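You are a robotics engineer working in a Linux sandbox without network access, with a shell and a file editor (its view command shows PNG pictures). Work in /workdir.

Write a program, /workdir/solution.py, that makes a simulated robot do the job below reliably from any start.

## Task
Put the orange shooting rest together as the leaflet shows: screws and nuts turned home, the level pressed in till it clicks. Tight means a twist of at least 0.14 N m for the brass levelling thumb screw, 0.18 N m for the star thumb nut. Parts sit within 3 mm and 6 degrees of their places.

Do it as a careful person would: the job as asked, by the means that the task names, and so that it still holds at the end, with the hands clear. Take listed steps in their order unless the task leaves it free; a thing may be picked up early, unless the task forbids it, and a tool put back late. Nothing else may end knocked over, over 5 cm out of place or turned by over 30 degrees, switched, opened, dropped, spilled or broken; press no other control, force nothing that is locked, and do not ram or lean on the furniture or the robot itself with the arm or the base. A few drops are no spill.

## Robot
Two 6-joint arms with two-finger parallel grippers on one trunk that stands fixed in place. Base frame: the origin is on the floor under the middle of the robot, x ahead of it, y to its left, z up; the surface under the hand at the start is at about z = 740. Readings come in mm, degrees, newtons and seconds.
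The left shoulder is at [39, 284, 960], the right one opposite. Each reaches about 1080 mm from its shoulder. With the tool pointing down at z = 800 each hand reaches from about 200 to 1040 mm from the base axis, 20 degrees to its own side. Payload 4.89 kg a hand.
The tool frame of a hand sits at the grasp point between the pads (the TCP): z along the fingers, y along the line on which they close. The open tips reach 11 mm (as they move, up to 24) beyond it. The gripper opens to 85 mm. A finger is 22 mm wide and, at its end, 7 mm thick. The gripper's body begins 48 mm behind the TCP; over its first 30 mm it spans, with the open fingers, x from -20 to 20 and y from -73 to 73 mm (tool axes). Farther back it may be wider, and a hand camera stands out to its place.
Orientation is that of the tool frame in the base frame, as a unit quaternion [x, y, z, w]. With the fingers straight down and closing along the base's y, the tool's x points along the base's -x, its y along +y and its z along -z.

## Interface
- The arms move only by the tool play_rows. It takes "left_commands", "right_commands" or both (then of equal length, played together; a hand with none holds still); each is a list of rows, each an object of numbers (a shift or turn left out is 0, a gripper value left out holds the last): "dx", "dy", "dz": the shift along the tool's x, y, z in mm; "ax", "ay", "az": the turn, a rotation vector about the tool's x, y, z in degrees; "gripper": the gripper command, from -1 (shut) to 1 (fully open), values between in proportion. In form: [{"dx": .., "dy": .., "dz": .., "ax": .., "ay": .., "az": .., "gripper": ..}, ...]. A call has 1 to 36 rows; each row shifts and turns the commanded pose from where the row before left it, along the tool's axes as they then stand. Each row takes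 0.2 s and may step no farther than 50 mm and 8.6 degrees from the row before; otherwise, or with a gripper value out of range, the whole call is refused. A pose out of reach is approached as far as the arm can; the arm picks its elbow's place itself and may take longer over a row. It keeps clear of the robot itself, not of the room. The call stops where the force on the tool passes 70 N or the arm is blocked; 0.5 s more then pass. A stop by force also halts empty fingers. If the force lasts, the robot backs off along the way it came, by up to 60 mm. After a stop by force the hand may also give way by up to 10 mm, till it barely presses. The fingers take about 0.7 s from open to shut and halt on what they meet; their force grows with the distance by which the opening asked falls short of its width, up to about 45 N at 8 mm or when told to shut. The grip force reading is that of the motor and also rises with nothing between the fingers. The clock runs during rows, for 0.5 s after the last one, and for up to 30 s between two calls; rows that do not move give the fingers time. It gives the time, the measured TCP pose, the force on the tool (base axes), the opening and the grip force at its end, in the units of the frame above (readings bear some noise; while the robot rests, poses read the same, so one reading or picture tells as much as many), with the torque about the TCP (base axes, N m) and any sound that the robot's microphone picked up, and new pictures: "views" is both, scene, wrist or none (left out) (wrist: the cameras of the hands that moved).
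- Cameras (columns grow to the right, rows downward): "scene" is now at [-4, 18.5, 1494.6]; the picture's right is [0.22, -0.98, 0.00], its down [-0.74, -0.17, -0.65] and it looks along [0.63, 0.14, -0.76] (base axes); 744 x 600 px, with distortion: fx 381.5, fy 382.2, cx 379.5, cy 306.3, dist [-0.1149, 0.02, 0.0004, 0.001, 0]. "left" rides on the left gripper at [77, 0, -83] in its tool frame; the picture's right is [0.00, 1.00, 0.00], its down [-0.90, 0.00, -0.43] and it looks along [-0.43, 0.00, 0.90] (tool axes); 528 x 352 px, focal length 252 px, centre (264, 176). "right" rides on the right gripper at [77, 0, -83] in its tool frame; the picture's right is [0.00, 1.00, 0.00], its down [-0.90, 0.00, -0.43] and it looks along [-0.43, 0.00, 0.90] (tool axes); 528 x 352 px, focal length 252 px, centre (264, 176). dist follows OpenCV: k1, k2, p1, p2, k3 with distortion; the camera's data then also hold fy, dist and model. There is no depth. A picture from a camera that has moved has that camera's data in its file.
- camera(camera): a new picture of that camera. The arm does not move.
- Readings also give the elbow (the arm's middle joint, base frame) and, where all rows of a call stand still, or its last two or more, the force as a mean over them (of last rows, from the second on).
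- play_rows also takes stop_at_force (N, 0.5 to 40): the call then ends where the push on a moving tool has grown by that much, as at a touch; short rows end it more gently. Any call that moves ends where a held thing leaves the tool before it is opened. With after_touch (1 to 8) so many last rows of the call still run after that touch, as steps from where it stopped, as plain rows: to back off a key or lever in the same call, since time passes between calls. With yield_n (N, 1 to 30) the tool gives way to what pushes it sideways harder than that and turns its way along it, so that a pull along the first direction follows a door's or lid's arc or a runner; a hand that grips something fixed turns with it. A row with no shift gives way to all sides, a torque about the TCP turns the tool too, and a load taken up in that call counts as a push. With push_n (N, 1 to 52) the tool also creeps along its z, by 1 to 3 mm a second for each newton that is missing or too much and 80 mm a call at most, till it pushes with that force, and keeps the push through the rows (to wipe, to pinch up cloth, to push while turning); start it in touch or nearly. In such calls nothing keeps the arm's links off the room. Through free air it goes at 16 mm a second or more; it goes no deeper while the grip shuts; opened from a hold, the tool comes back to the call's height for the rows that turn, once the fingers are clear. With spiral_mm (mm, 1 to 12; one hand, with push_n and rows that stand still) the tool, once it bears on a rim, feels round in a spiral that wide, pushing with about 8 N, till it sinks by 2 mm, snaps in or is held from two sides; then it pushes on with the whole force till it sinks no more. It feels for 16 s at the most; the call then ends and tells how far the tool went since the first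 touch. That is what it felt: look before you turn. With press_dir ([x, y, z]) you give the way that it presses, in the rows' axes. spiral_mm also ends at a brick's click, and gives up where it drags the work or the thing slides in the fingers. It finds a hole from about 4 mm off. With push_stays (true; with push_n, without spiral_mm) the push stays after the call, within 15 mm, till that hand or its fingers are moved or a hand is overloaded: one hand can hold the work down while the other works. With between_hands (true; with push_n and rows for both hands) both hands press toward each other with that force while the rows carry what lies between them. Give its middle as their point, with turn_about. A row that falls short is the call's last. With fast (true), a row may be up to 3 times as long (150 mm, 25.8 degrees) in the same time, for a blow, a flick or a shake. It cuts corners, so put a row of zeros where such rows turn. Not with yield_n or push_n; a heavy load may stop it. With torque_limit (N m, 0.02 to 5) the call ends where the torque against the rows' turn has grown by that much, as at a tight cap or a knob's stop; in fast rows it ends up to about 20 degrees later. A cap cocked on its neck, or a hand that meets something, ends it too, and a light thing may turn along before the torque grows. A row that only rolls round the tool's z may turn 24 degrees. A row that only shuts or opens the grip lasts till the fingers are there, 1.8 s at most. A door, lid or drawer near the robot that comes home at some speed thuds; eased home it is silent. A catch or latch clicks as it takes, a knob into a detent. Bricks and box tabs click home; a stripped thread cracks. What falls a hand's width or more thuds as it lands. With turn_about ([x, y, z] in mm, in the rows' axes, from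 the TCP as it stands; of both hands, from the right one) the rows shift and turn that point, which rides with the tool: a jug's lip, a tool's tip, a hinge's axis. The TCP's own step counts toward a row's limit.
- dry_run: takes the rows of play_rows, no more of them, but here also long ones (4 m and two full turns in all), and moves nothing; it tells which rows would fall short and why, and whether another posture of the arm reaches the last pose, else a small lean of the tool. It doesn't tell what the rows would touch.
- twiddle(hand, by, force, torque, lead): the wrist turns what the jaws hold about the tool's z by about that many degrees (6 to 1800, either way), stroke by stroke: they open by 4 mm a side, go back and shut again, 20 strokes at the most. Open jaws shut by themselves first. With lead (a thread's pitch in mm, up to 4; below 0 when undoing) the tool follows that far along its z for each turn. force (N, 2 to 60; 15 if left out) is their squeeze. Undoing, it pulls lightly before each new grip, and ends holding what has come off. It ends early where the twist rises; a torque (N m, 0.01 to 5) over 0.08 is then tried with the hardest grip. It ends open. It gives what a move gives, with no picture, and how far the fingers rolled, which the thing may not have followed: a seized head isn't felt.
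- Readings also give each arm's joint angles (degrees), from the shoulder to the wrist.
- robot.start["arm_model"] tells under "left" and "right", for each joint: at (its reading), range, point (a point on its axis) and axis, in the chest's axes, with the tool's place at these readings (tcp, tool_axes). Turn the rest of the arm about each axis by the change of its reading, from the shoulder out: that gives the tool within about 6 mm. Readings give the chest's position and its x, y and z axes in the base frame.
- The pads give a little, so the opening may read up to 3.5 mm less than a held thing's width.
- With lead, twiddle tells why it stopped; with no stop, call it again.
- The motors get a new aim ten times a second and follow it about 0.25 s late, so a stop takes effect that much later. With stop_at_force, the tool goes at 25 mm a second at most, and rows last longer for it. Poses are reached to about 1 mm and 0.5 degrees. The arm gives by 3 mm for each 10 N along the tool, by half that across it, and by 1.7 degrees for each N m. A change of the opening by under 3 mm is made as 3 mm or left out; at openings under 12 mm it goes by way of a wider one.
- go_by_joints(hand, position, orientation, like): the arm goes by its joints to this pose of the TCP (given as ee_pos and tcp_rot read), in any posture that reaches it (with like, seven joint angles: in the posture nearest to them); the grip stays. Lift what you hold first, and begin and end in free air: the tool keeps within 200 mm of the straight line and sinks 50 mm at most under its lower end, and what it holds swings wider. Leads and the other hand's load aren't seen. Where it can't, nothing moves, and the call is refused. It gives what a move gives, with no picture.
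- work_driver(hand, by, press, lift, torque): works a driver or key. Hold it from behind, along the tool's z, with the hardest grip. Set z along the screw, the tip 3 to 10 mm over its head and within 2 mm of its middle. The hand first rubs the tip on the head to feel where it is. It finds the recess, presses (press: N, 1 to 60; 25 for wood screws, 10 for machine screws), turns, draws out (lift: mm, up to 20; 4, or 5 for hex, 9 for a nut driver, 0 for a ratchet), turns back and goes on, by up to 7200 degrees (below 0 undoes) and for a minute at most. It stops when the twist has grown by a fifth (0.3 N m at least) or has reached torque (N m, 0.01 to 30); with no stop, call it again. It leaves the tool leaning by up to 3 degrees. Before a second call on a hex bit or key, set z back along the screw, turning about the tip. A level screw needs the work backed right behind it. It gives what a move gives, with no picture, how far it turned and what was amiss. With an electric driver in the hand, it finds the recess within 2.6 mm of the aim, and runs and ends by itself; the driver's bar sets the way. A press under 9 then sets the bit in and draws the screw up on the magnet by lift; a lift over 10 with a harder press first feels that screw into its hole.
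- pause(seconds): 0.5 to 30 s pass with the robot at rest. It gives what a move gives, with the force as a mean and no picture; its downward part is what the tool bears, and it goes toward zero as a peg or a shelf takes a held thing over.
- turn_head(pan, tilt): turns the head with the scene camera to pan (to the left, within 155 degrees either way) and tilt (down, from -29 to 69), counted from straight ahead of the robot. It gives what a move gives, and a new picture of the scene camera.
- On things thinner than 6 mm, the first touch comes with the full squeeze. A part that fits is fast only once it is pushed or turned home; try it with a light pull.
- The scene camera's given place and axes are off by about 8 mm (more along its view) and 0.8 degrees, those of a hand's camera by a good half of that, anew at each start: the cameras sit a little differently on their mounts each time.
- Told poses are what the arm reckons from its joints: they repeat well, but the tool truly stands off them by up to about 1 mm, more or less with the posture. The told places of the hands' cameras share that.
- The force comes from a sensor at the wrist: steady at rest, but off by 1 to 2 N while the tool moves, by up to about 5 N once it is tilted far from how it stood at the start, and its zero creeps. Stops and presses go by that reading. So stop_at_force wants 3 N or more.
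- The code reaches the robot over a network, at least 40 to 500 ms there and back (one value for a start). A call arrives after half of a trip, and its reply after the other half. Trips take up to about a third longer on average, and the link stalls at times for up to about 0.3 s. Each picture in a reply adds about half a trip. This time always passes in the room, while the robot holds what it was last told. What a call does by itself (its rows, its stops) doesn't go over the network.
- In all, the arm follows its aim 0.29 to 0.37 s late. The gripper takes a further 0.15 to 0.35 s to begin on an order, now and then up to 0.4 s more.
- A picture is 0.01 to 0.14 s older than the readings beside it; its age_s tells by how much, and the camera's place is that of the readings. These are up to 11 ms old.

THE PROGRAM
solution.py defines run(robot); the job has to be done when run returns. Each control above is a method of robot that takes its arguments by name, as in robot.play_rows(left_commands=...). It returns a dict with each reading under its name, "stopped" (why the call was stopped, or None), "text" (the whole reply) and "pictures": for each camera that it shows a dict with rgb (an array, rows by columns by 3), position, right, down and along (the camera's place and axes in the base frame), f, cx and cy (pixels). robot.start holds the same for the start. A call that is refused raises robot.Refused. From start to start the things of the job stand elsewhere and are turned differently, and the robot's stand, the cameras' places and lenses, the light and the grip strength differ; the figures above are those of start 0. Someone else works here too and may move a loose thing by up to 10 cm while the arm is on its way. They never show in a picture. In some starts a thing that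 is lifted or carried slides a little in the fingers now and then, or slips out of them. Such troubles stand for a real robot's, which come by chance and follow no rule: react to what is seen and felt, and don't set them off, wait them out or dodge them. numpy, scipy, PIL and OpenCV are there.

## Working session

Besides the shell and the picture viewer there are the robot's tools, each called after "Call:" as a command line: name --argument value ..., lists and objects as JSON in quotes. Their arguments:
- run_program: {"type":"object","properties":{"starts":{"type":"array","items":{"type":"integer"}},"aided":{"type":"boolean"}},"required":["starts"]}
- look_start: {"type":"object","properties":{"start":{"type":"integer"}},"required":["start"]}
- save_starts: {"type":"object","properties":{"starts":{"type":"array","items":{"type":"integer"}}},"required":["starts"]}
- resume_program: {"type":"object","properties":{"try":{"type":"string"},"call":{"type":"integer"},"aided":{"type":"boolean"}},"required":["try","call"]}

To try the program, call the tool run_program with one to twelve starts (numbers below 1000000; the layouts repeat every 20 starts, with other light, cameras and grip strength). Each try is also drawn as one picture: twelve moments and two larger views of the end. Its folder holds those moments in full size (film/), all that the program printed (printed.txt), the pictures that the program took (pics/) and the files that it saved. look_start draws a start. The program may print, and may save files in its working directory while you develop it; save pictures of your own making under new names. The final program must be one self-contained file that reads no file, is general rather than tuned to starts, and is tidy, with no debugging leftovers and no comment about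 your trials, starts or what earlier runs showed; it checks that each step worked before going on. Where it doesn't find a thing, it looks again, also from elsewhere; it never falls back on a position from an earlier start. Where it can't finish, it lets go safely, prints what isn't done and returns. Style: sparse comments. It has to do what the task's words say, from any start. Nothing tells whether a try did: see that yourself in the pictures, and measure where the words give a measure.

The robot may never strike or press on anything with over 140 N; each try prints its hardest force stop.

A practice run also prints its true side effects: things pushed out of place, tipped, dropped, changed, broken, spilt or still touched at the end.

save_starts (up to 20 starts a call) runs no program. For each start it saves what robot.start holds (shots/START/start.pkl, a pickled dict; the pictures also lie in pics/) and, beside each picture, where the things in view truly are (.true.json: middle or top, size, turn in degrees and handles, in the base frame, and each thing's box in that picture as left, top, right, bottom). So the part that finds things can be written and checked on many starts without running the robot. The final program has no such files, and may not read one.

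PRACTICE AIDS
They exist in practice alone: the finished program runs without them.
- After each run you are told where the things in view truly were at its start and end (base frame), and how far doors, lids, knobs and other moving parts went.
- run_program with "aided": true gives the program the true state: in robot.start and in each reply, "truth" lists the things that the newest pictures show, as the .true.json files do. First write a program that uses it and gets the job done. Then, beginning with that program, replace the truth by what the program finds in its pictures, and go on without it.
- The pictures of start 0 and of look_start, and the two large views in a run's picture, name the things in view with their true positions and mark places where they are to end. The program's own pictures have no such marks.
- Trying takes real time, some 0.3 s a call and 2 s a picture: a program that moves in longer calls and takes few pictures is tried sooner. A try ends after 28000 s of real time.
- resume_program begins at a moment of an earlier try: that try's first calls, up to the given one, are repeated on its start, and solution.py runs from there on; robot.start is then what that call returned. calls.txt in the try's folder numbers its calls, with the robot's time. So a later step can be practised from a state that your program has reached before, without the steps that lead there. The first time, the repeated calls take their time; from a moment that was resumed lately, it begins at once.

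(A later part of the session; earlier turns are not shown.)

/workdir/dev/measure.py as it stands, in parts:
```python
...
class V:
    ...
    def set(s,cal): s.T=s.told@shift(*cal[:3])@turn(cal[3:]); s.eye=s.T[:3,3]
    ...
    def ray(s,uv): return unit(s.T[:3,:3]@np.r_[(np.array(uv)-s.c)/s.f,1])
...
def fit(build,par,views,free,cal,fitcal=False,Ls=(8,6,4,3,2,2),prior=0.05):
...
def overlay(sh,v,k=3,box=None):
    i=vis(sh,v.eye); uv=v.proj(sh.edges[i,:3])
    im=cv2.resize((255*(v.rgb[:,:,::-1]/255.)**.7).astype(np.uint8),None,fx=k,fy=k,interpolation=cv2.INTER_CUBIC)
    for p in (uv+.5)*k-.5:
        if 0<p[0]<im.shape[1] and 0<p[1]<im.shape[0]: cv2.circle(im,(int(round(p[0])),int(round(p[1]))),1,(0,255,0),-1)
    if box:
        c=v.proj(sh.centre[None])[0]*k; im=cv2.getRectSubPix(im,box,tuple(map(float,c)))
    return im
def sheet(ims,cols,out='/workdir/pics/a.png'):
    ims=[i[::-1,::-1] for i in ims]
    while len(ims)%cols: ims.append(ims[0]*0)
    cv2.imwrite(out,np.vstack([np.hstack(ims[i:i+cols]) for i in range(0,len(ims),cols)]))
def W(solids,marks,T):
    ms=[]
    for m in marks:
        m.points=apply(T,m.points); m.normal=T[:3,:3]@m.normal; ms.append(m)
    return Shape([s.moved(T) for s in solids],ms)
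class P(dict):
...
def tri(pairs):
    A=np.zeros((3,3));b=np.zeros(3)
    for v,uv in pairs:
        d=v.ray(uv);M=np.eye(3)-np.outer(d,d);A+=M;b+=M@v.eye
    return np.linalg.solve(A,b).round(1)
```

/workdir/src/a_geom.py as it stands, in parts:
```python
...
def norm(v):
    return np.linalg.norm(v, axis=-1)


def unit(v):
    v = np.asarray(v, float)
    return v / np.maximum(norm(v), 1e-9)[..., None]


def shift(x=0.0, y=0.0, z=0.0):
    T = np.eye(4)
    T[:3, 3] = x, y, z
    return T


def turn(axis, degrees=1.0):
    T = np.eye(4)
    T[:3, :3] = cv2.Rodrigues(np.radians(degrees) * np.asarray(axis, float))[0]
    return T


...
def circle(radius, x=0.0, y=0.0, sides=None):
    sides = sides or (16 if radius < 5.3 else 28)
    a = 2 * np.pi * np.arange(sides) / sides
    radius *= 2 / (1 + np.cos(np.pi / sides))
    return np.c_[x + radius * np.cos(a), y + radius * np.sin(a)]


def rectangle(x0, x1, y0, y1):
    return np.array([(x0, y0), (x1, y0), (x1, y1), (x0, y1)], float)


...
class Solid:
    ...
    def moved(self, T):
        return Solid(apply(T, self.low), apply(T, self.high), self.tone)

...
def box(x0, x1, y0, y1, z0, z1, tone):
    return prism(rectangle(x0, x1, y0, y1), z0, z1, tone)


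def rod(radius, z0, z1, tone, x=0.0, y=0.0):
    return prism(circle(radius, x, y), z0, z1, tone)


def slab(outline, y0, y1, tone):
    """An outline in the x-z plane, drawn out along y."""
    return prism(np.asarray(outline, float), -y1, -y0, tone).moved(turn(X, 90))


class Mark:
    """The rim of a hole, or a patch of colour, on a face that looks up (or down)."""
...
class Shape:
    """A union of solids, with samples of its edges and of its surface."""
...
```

View /workdir/pics/a.png

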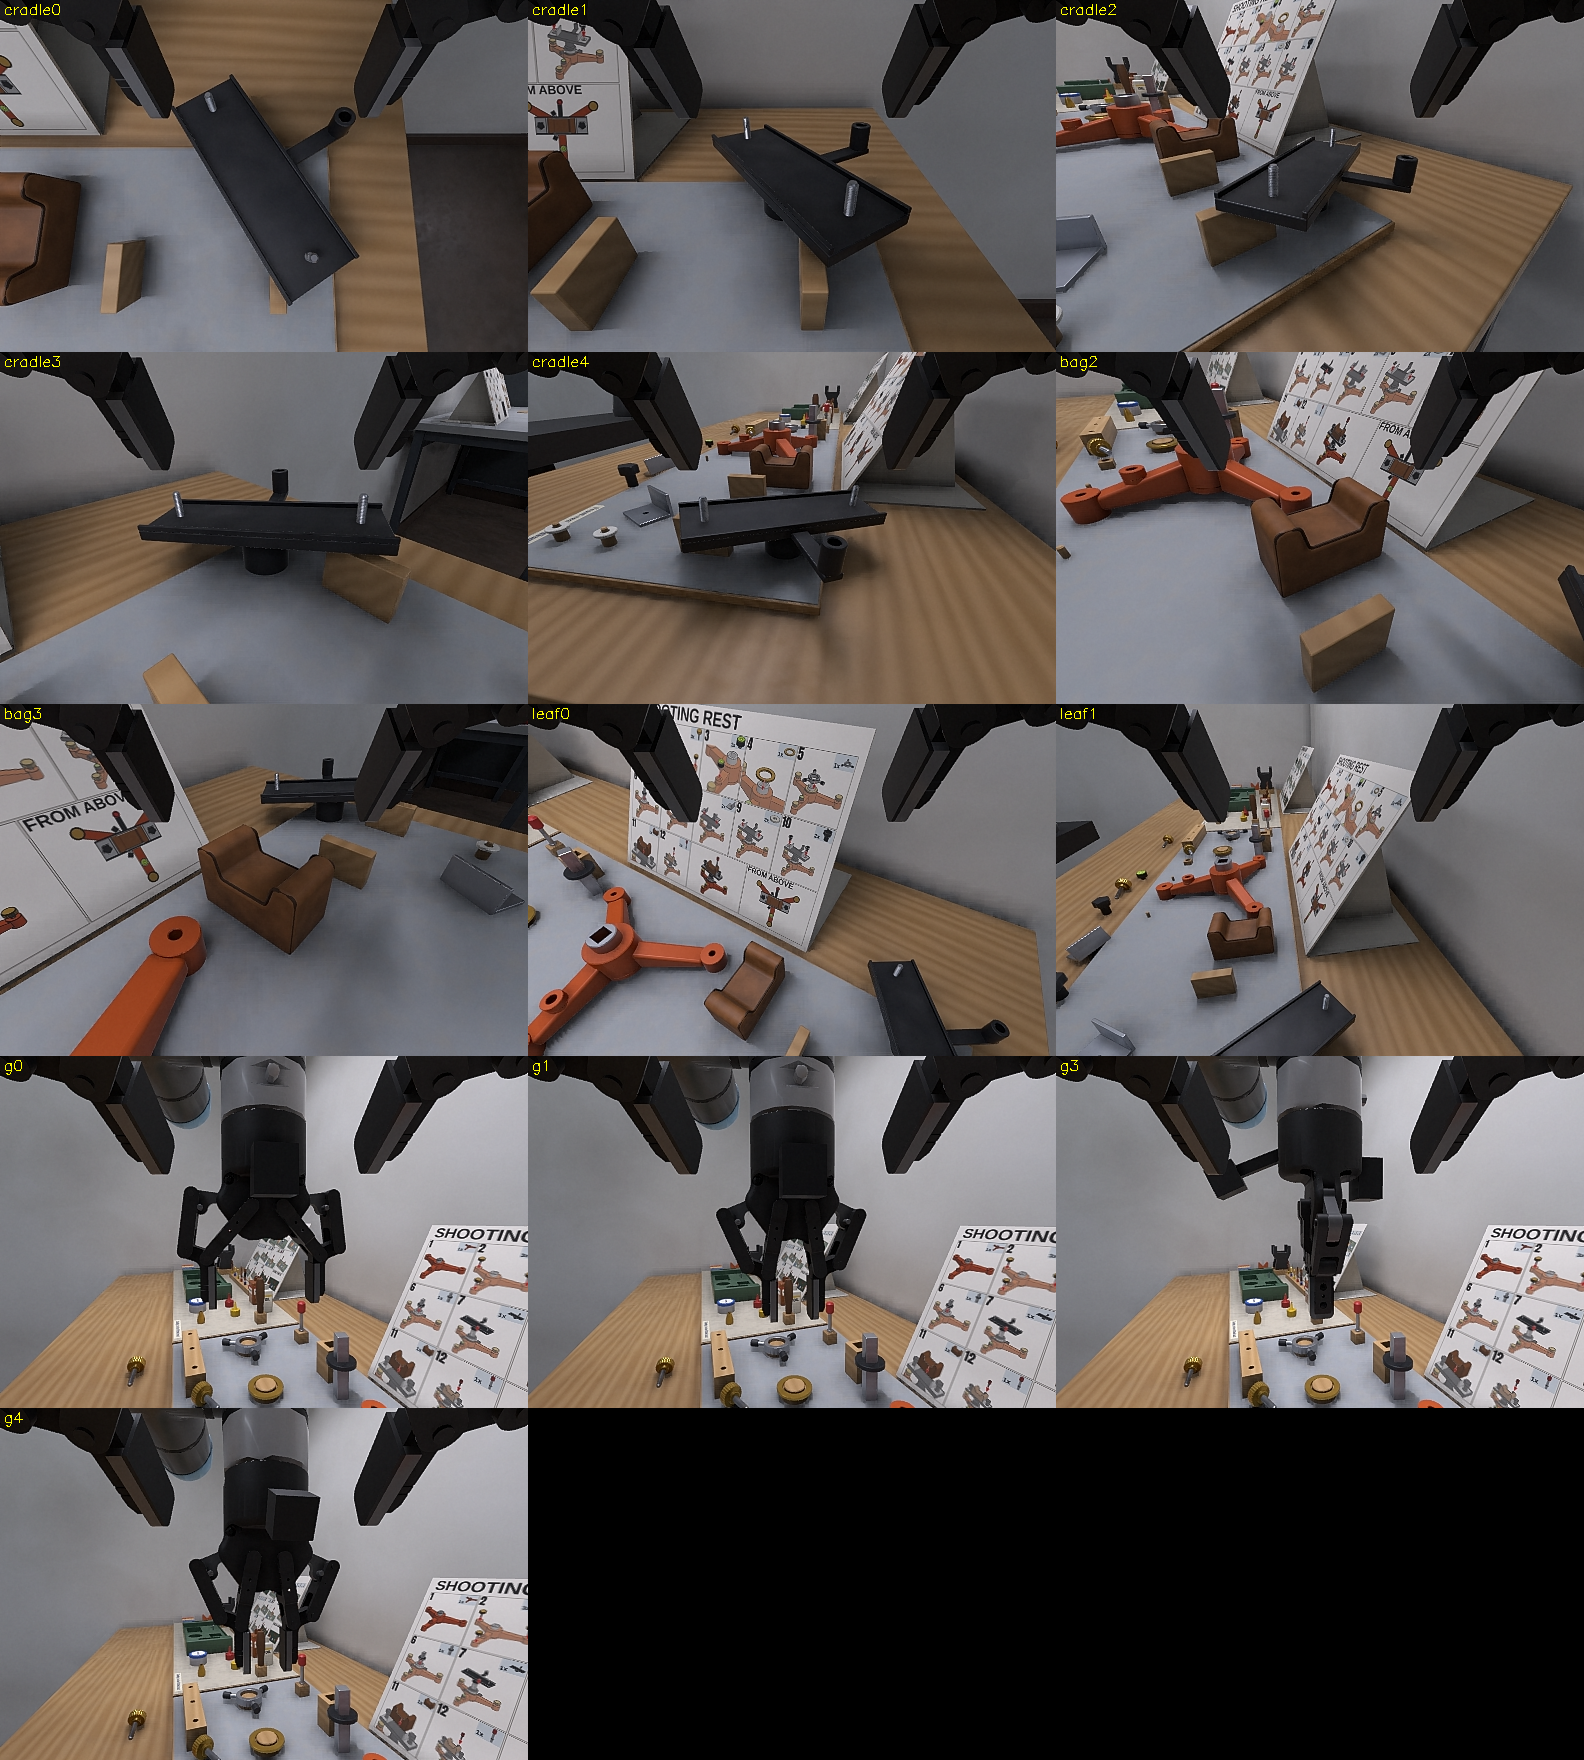

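```bash
cd /workdir/dev; export OMP_NUM_THREADS=1 OPENBLAS_NUM_THREADS=1; cat > m5.py <<'EOF'
from measure import *
import glob
R='/workdir/runs/006_start3/'
vs={p.split('/')[-1][:-4]:V(p) for p in sorted(glob.glob(R+'*.pkl'))}
G=lambda *a:[v for n,v in vs.items() if n[:-1] in a]
F=lambda x,y,c,r:(527-(x-528*c),351-(y-352*r))
def build(p):
    p=P(p); S=[];M=[]
    S+=[rod(29.8,3,55.5,'o'),rod(16.7,55.5,72,'s'),rod(11.4,30,42.7,'o',-75,0)];M+=[Mark(rectangle(-9.2,9.2,-9.2,9.2),72),Mark(circle(5.3,-75,0),42.7)]
    for a in (180,60,-60):
        x,y=125*np.cos(np.radians(a)),125*np.sin(np.radians(a))
        S+=[rod(15.8,0,25.7,'o',x,y)]; M+=[Mark(circle(4.3,x,y),25.7)]
        S+=[slab([(20,3),(117,3),(117,20.5),(20,41.5)],-11.5,11.5,'o').moved(turn(Z,a))]
    S+=[box(-178,128,-428,428,-12,0,'g')]
    for x in (-80,-135):
        S+=[rod(p.wr,12,15,'w',x,-385),rod(p.ps,0,12,'w',x,-385),rod(p.pp,15,p.ph,'w',x,-385)]
    for y in (p.y1,p.y2): S+=[box(p.x0,p.x1,y-p.w,y+p.w,0,p.h,'w')]
    return W(S,M,shift(675,70,752))
par=dict(wr=10,ps=5.5,pp=3,ph=18,x0=-2,x1=46,y1=-260,y2=-380,w=6,h=33)
A=G('base','bag','cradle','wash','leaf')
par,cal=fit(build,par,G('base','bag','leaf'),[],np.zeros(6),True,Ls=(14,12,10,8,6,4))
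par,cal=fit(build,par,A,list(par),cal,True,Ls=(6,5,4,3,2,2))
ims=[overlay(build(par),vs[n],1.5) for n in ('wash2','cradle1')]
for v in vs.values():v.set(cal)
c=G('cradle')
s1=tri([(c[0],F(208,95,0,0)),(c[1],F(746,120,1,0)),(c[2],F(1332,130,2,0)),(c[3],F(177,494,0,1))]);s2=tri([(c[0],F(313,258,0,0)),(c[1],F(852,184,1,0)),(c[2],F(1274,168,2,0)),(c[3],F(364,495,0,1))])
so=tri([(c[0],F(345,117,0,0)),(c[1],F(861,126,1,0)),(c[2],F(1406,158,2,0)),(c[4],F(833,541,1,1))]);print(s1,s2,so,norm(s1-s2),norm((s1+s2)/2-so))
ey=unit(s1-s2);ex=unit(so-(s1+s2)/2);ex=unit(ex-ey*(ex@ey));T0=np.eye(4);T0[:3,:3]=np.c_[ex,ey,np.cross(ex,ey)];T0[:3,3]=(s1+s2)/2;T0=T0@shift(0,0,-58)
def cradle(p):
    p=P(p)
    S=[rod(p.hr,p.h0,p.p0,'k'),box(-p.w,p.w,-p.l,p.l,p.p0,p.p1,'k'),box(p.li,p.w,-p.l,p.l,p.p1,p.lz,'k'),box(-p.w,-p.li,-p.l,p.l,p.p1,p.lz,'k'),
       box(10,p.sx,-p.aw,p.aw,p.a0,p.a1,'k'),rod(p.sr,p.a1,p.sz,'k',p.sx)]+[rod(p.tr,p.p1,58,'s',0,k*p.ty) for k in(-1,1)]
    return W(S,[Mark(circle(p.sh,p.sx),p.sz)],T0@shift(p.x,p.y,p.z)@turn([p.a,p.b,p.c]))
pp=dict(x=0,y=0,z=0,a=0,b=0,c=0)
pc=dict(**pp,hr=17,h0=0,p0=32,p1=38,w=28,l=86,li=26,lz=42,sx=76,aw=8,a0=27,a1=32,sr=9,sz=55,tr=3,ty=67,sh=4.5)
pc,_=fit(cradle,pc,c+G('leaf')+[vs['bag3']],list(pp),cal,Ls=(6,5,4))
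pc,_=fit(cradle,pc,c+G('leaf')+[vs['bag3']],list(pc),cal,Ls=(4,4,3,3,2,2),prior=.3)
ims+=[overlay(cradle(pc),c[i],2.6,(792,528)) for i in (2,4)]
def bag(p):
    p=P(p)
    S=[box(-p.l,p.l,-p.w,p.w,0,p.h,'k')]+[slab([(k*p.i0,p.h),(k*p.l,p.h),(k*p.l,p.e),(k*p.t1,p.top),(k*p.t0,p.top),(k*p.i1,p.e)],-p.w,p.w,'k') for k in(-1,1)]
    return W(S,[],shift(p.x,p.y,752))
pb=dict(x=725,y=-110,l=45,w=25,h=35,i0=21,i1=27,e=51,t1=40,t0=33,top=56)
pb,_=fit(bag,pb,G('bag','leaf'),list(pb),cal,Ls=(4,4,3,3,2,2),prior=.3)
ims+=[overlay(bag(pb),G('bag')[i],3.6,(792,528)) for i in (2,3)]
l=G('leaf')
print('leaf',tri([(l[0],F(809,951,1,2)),(l[1],F(1304,957,2,2)),(c[0],F(101,135,0,0))]),tri([(l[0],F(875,729,1,2)),(l[1],F(1417,770,2,2))]),tri([(l[0],F(851,875,1,2)),(l[1],F(1419,942,2,2))]))
print('table',tri([(c[2],F(1569,186,2,0)),(c[1],F(868,107,1,0))]))
pickle.dump(cal,open('m5.pkl','wb'))
sheet(ims,2)
EOF
time python3 m5.py
```

```text
rms 0.79 {} [-1.81, -7.16, 2.43, -0.26, 0.83, 0.2]
rms 0.59 {'wr': 9.64, 'ps': 5.76, 'pp': 3.85, 'ph': 16.63, 'x0': -2.26, 'x1': 45.07, 'y1': -259.91, 'y2': -380.23, 'w': 5.98, 'h': 34.75} [-1.59, -6.68, 2.79, -0.18, 0.8, 0.17]
[ 827.7 -258.5  803.8] [ 714.  -331.6  814.7] [ 810.5 -359.1  804.4] 135.61013973888535 75.48541249804494
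rms 0.89 {'x': 1.35, 'y': 0.85, 'z': 0.73, 'a': 0.15, 'b': -1.34, 'c': -0.05} [-1.59, -6.68, 2.79, -0.18, 0.8, 0.17]
rms 0.47 {'x': 1.41, 'y': 1.08, 'z': 0.94, 'a': 0.29, 'b': -0.92, 'c': -0.22, 'hr': 17.65, 'h0': 0.14, 'p0': 30.49, 'p1': 38.08, 'w': 28.1, 'l': 85.41, 'li': 27.63, 'lz': 41.57, 'sx': 75.3, 'aw': 7.86, 'a0': 31.64, 'a1': 31.57, 'sr': 7.65, 'sz': 55.79, 'tr': 2.6, 'ty': 67.72, 'sh': 4.32} [-1.59, -6.68, 2.79, -0.18, 0.8, 0.17]
rms 0.42 {'x': 725.98, 'y': -110.1, 'l': 43.79, 'w': 24.11, 'h': 34.49, 'i0': 21.23, 'i1': 27.42, 'e': 51.86, 't1': 42.4, 't0': 30.98, 'top': 53.68} [-1.59, -6.68, 2.79, -0.18, 0.8, 0.17]
leaf [ 817.1 -145.2  749.3] [ 952.1 -144.  1008.5] [1013.  -138.   737.5]
table [1051.  -435.   733.2]
real	0m10.511s
user	0m9.292s
sys	0m0.616s
```

View /workdir/pics/a.png

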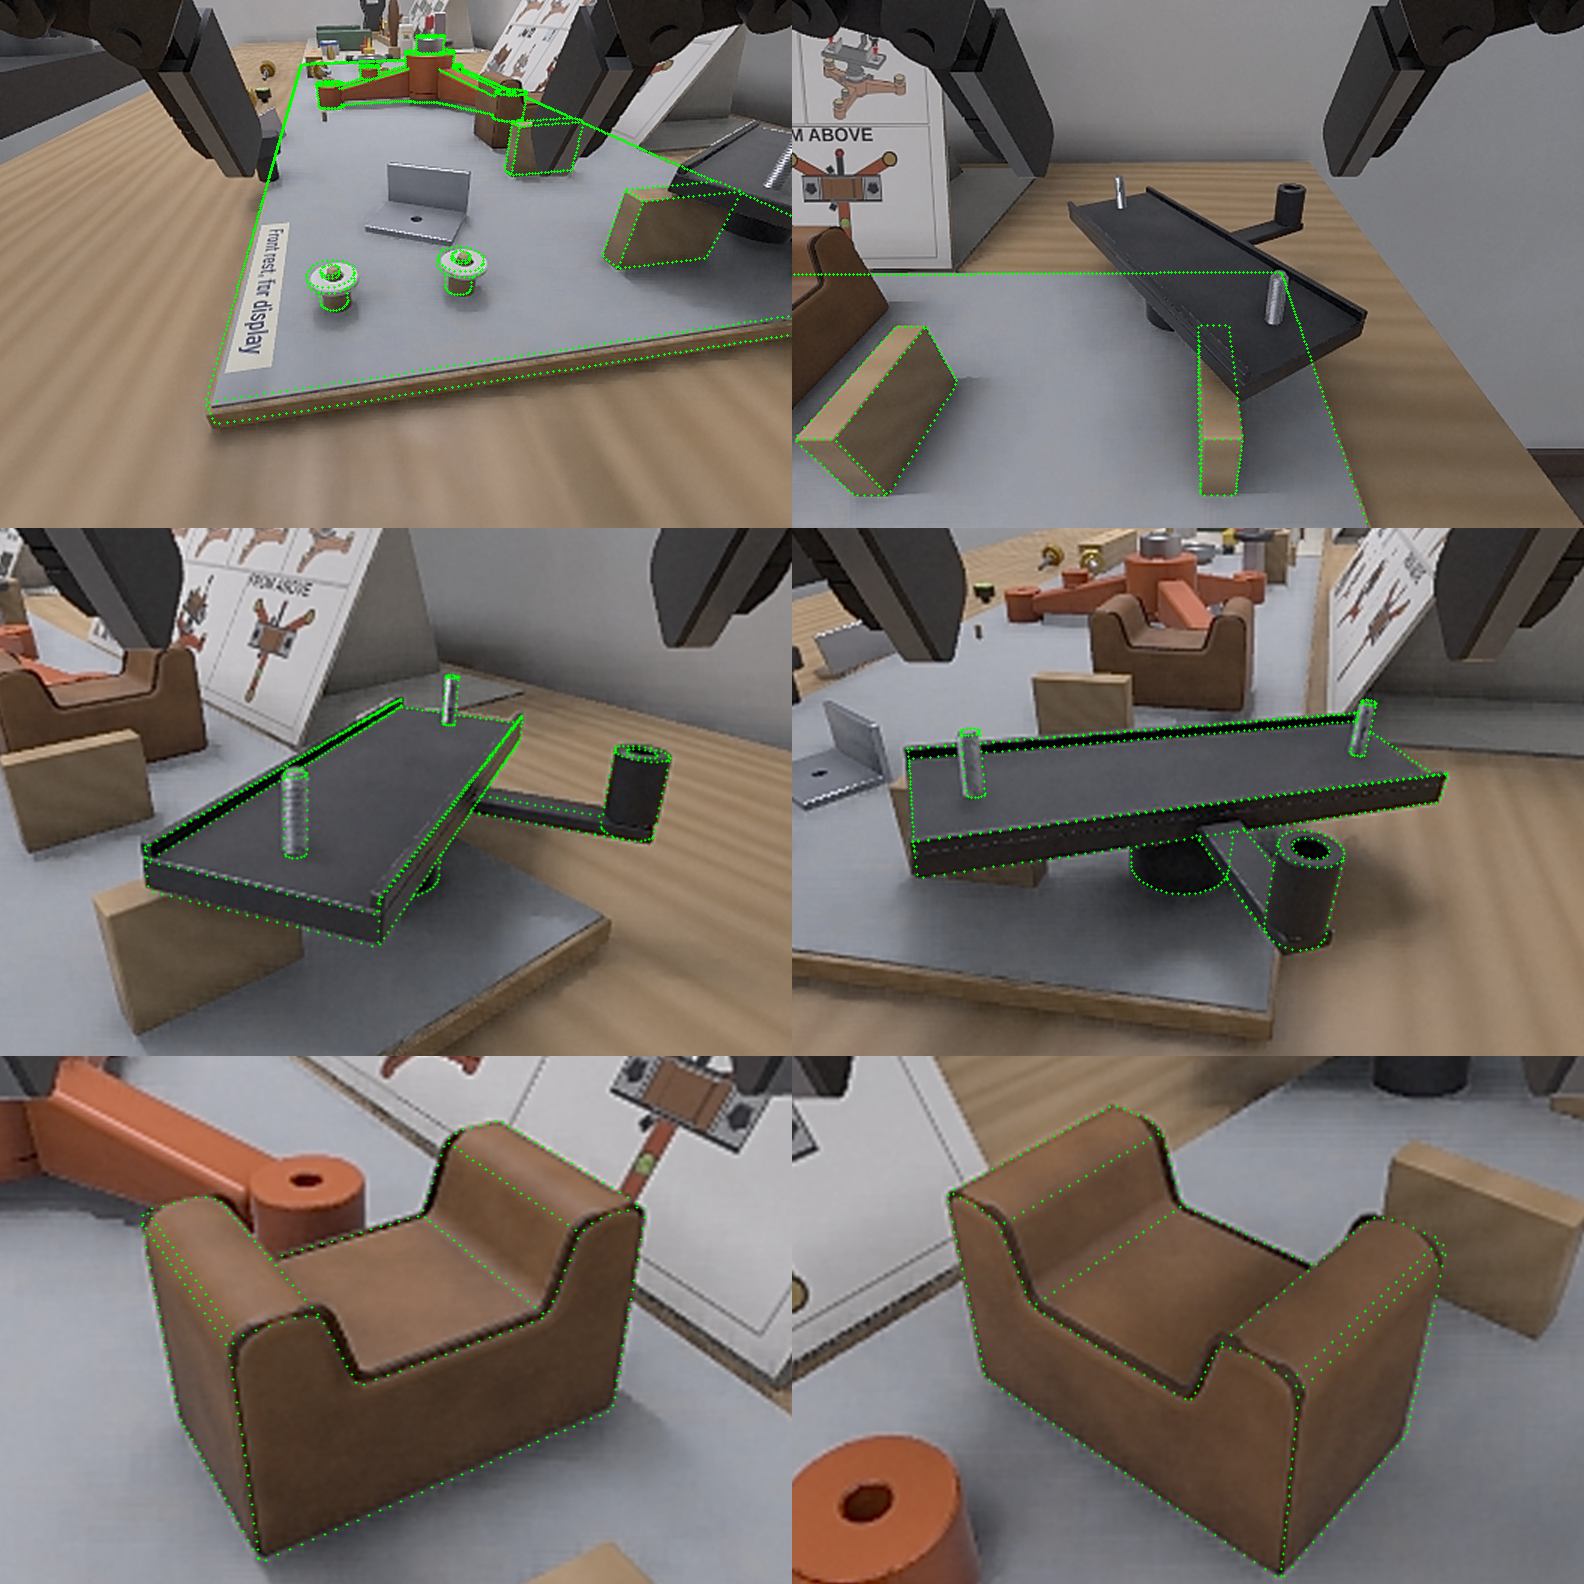

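```bash
cd /workdir/dev; export OMP_NUM_THREADS=1 OPENBLAS_NUM_THREADS=1; cat > m6.py <<'EOF'
from measure import *
R='/workdir/runs/006_start3/'
cal=pickle.load(open('m5.pkl','rb'))
def tip_reach(gap): return np.sqrt(57.5**2-(gap/2-5.7)**2)-33
def bar(a,b,half):
    a,b=np.array(a,float),np.array(b,float); d=unit(b-a)*half; n=np.array([-d[1],d[0]])
    return [a-d-n,b+d-n,b+d+n,a-d+n]
def hand(gap):
    tip=tip_reach(gap); h=gap/2
    pivot=np.array([h+7.5,tip-44.5]); a=np.arctan2(pivot[1]+77.5,pivot[0]-13.2)-0.87-0.12
    elbow=np.array([30.6+31.7*np.cos(a),-83.5+31.7*np.sin(a)]); knuckle=pivot+(18,-6.5)
    side=[([(h,tip),(h+7.5,tip),(h+7.5,tip-37.5),(h,tip-37.5)],11),
          ([(h+7,tip-1),(h+10,tip-1),(h+14,tip-18),(h+14,tip-40),(h+7,tip-40)],8),
          (bar((13.2,-77.5),pivot,6),19.5),(bar(pivot,knuckle,6),13.5),(bar(knuckle,elbow,5.5),11),(bar((30.6,-83.5),elbow,5.5),9)]
    S=[slab([(k*y,z) for y,z in o],-w,w,'hand').moved(turn(Z,90)) for o,w in side for k in(1,-1)]
    S+=[rod(38,-250,-88,'hand'),box(-20,20,-40,40,-90,-62,'hand'),box(-54,-20,-16,16,-110,-72,'hand'),
        box(-13,13,-13,13,-26,-2,'hand').moved(shift(77,0,-83)@turn(Y,-25.5)),slab([(30,-120),(80,-102),(78,-92),(30,-108)],-6,6,'hand')]
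    return S
ims=[]
for n in ('g0','g1','g3','g4'):
    v=V(R+n+'.pkl',cal); T=np.eye(4);T[:3,3],T[:3,:3]=v.d['other']
    ims.append(overlay(Shape([s.moved(T) for s in hand(v.d['gap'][1])],step=3),v,2.2)[150:750,380:780])
im2=[]
_,cal1=pickle.load(open('m2.pkl','rb'))
for n in ('g0','g2'):
    v=V('/workdir/runs/005_start1/'+n+'.pkl',cal1); T=np.eye(4);T[:3,3],T[:3,:3]=v.d['tcp']
    im2.append(overlay(Shape([s.moved(T) for s in hand(v.d['gap'][0])[:12]],step=1.5),v,2.6)[915-600:,(130 if n=='g0' else 280):][:,:800])
cv2.imwrite('../pics/a.png',np.vstack([np.hstack(ims)[::-1,::-1],np.hstack(im2)[::-1,::-1]]))
R='/workdir/runs/004_start1/'
vs={n:V(R+n+'.pkl',cal1) for n in ('pin0','pin1','wheel1','wheel0','rack1','rack0')}
F=lambda x,y,c,r:(527-(x-528*c),351-(y-352*r))
O=np.array([625,20,752])
print('handle foot',tri([(vs['pin0'],F(125,228,0,0)),(vs['pin1'],F(610,250,1,0)),(vs['wheel1'],F(625,450,1,1))])-O)
v=vs['pin0'];d=v.ray(F(22,266,0,0));print([(v.eye+d*(z-v.eye[2])/d[2]-O).round() for z in (840,860,880)])
d=pickle.load(open('../shots/4/start.pkl','rb'))['pictures']['scene']
K=np.array([[d['f'],0,d['cx']],[0,d['fy'],d['cy']],[0,0,1]])
for uv in [(535/.9,(918-630)/.9+100),(300/.9,(935-630)/.9+100),(468/.9,(745-630)/.9+100),(127/.9,(780-630)/.9+100),(322/.9,(787-630)/.9+100)]:
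    n=cv2.undistortPoints(np.array([[uv]],float),K,np.array(d['dist']))[0,0]
    r=np.array(d['right'])*n[0]+np.array(d['down'])*n[1]+np.array(d['along']); p=np.array(d['position'])
    print([np.round(p+r*(z-p[2])/r[2])-[825,-30,752] for z in (740,824)])
EOF
time python3 m6.py
```

```text
handle foot [ 33.8 472.8  28.5]
[array([ 26., 500.,  88.]), array([ 33., 480., 108.]), array([ 41., 461., 128.])]
[array([-445., -485.,  -12.]), array([-486., -429.,   72.])]
[array([-436.,   91.,  -12.]), array([-478.,   83.,   72.])]
[array([ 313., -570.,  -12.]), array([ 188., -504.,   72.])]
[array([196., 729., -12.]), array([ 84., 651.,  72.])]
[array([ 94.,  19., -12.]), array([-7., 19., 72.])]
real	0m0.944s
user	0m0.706s
sys	0m0.124s
```

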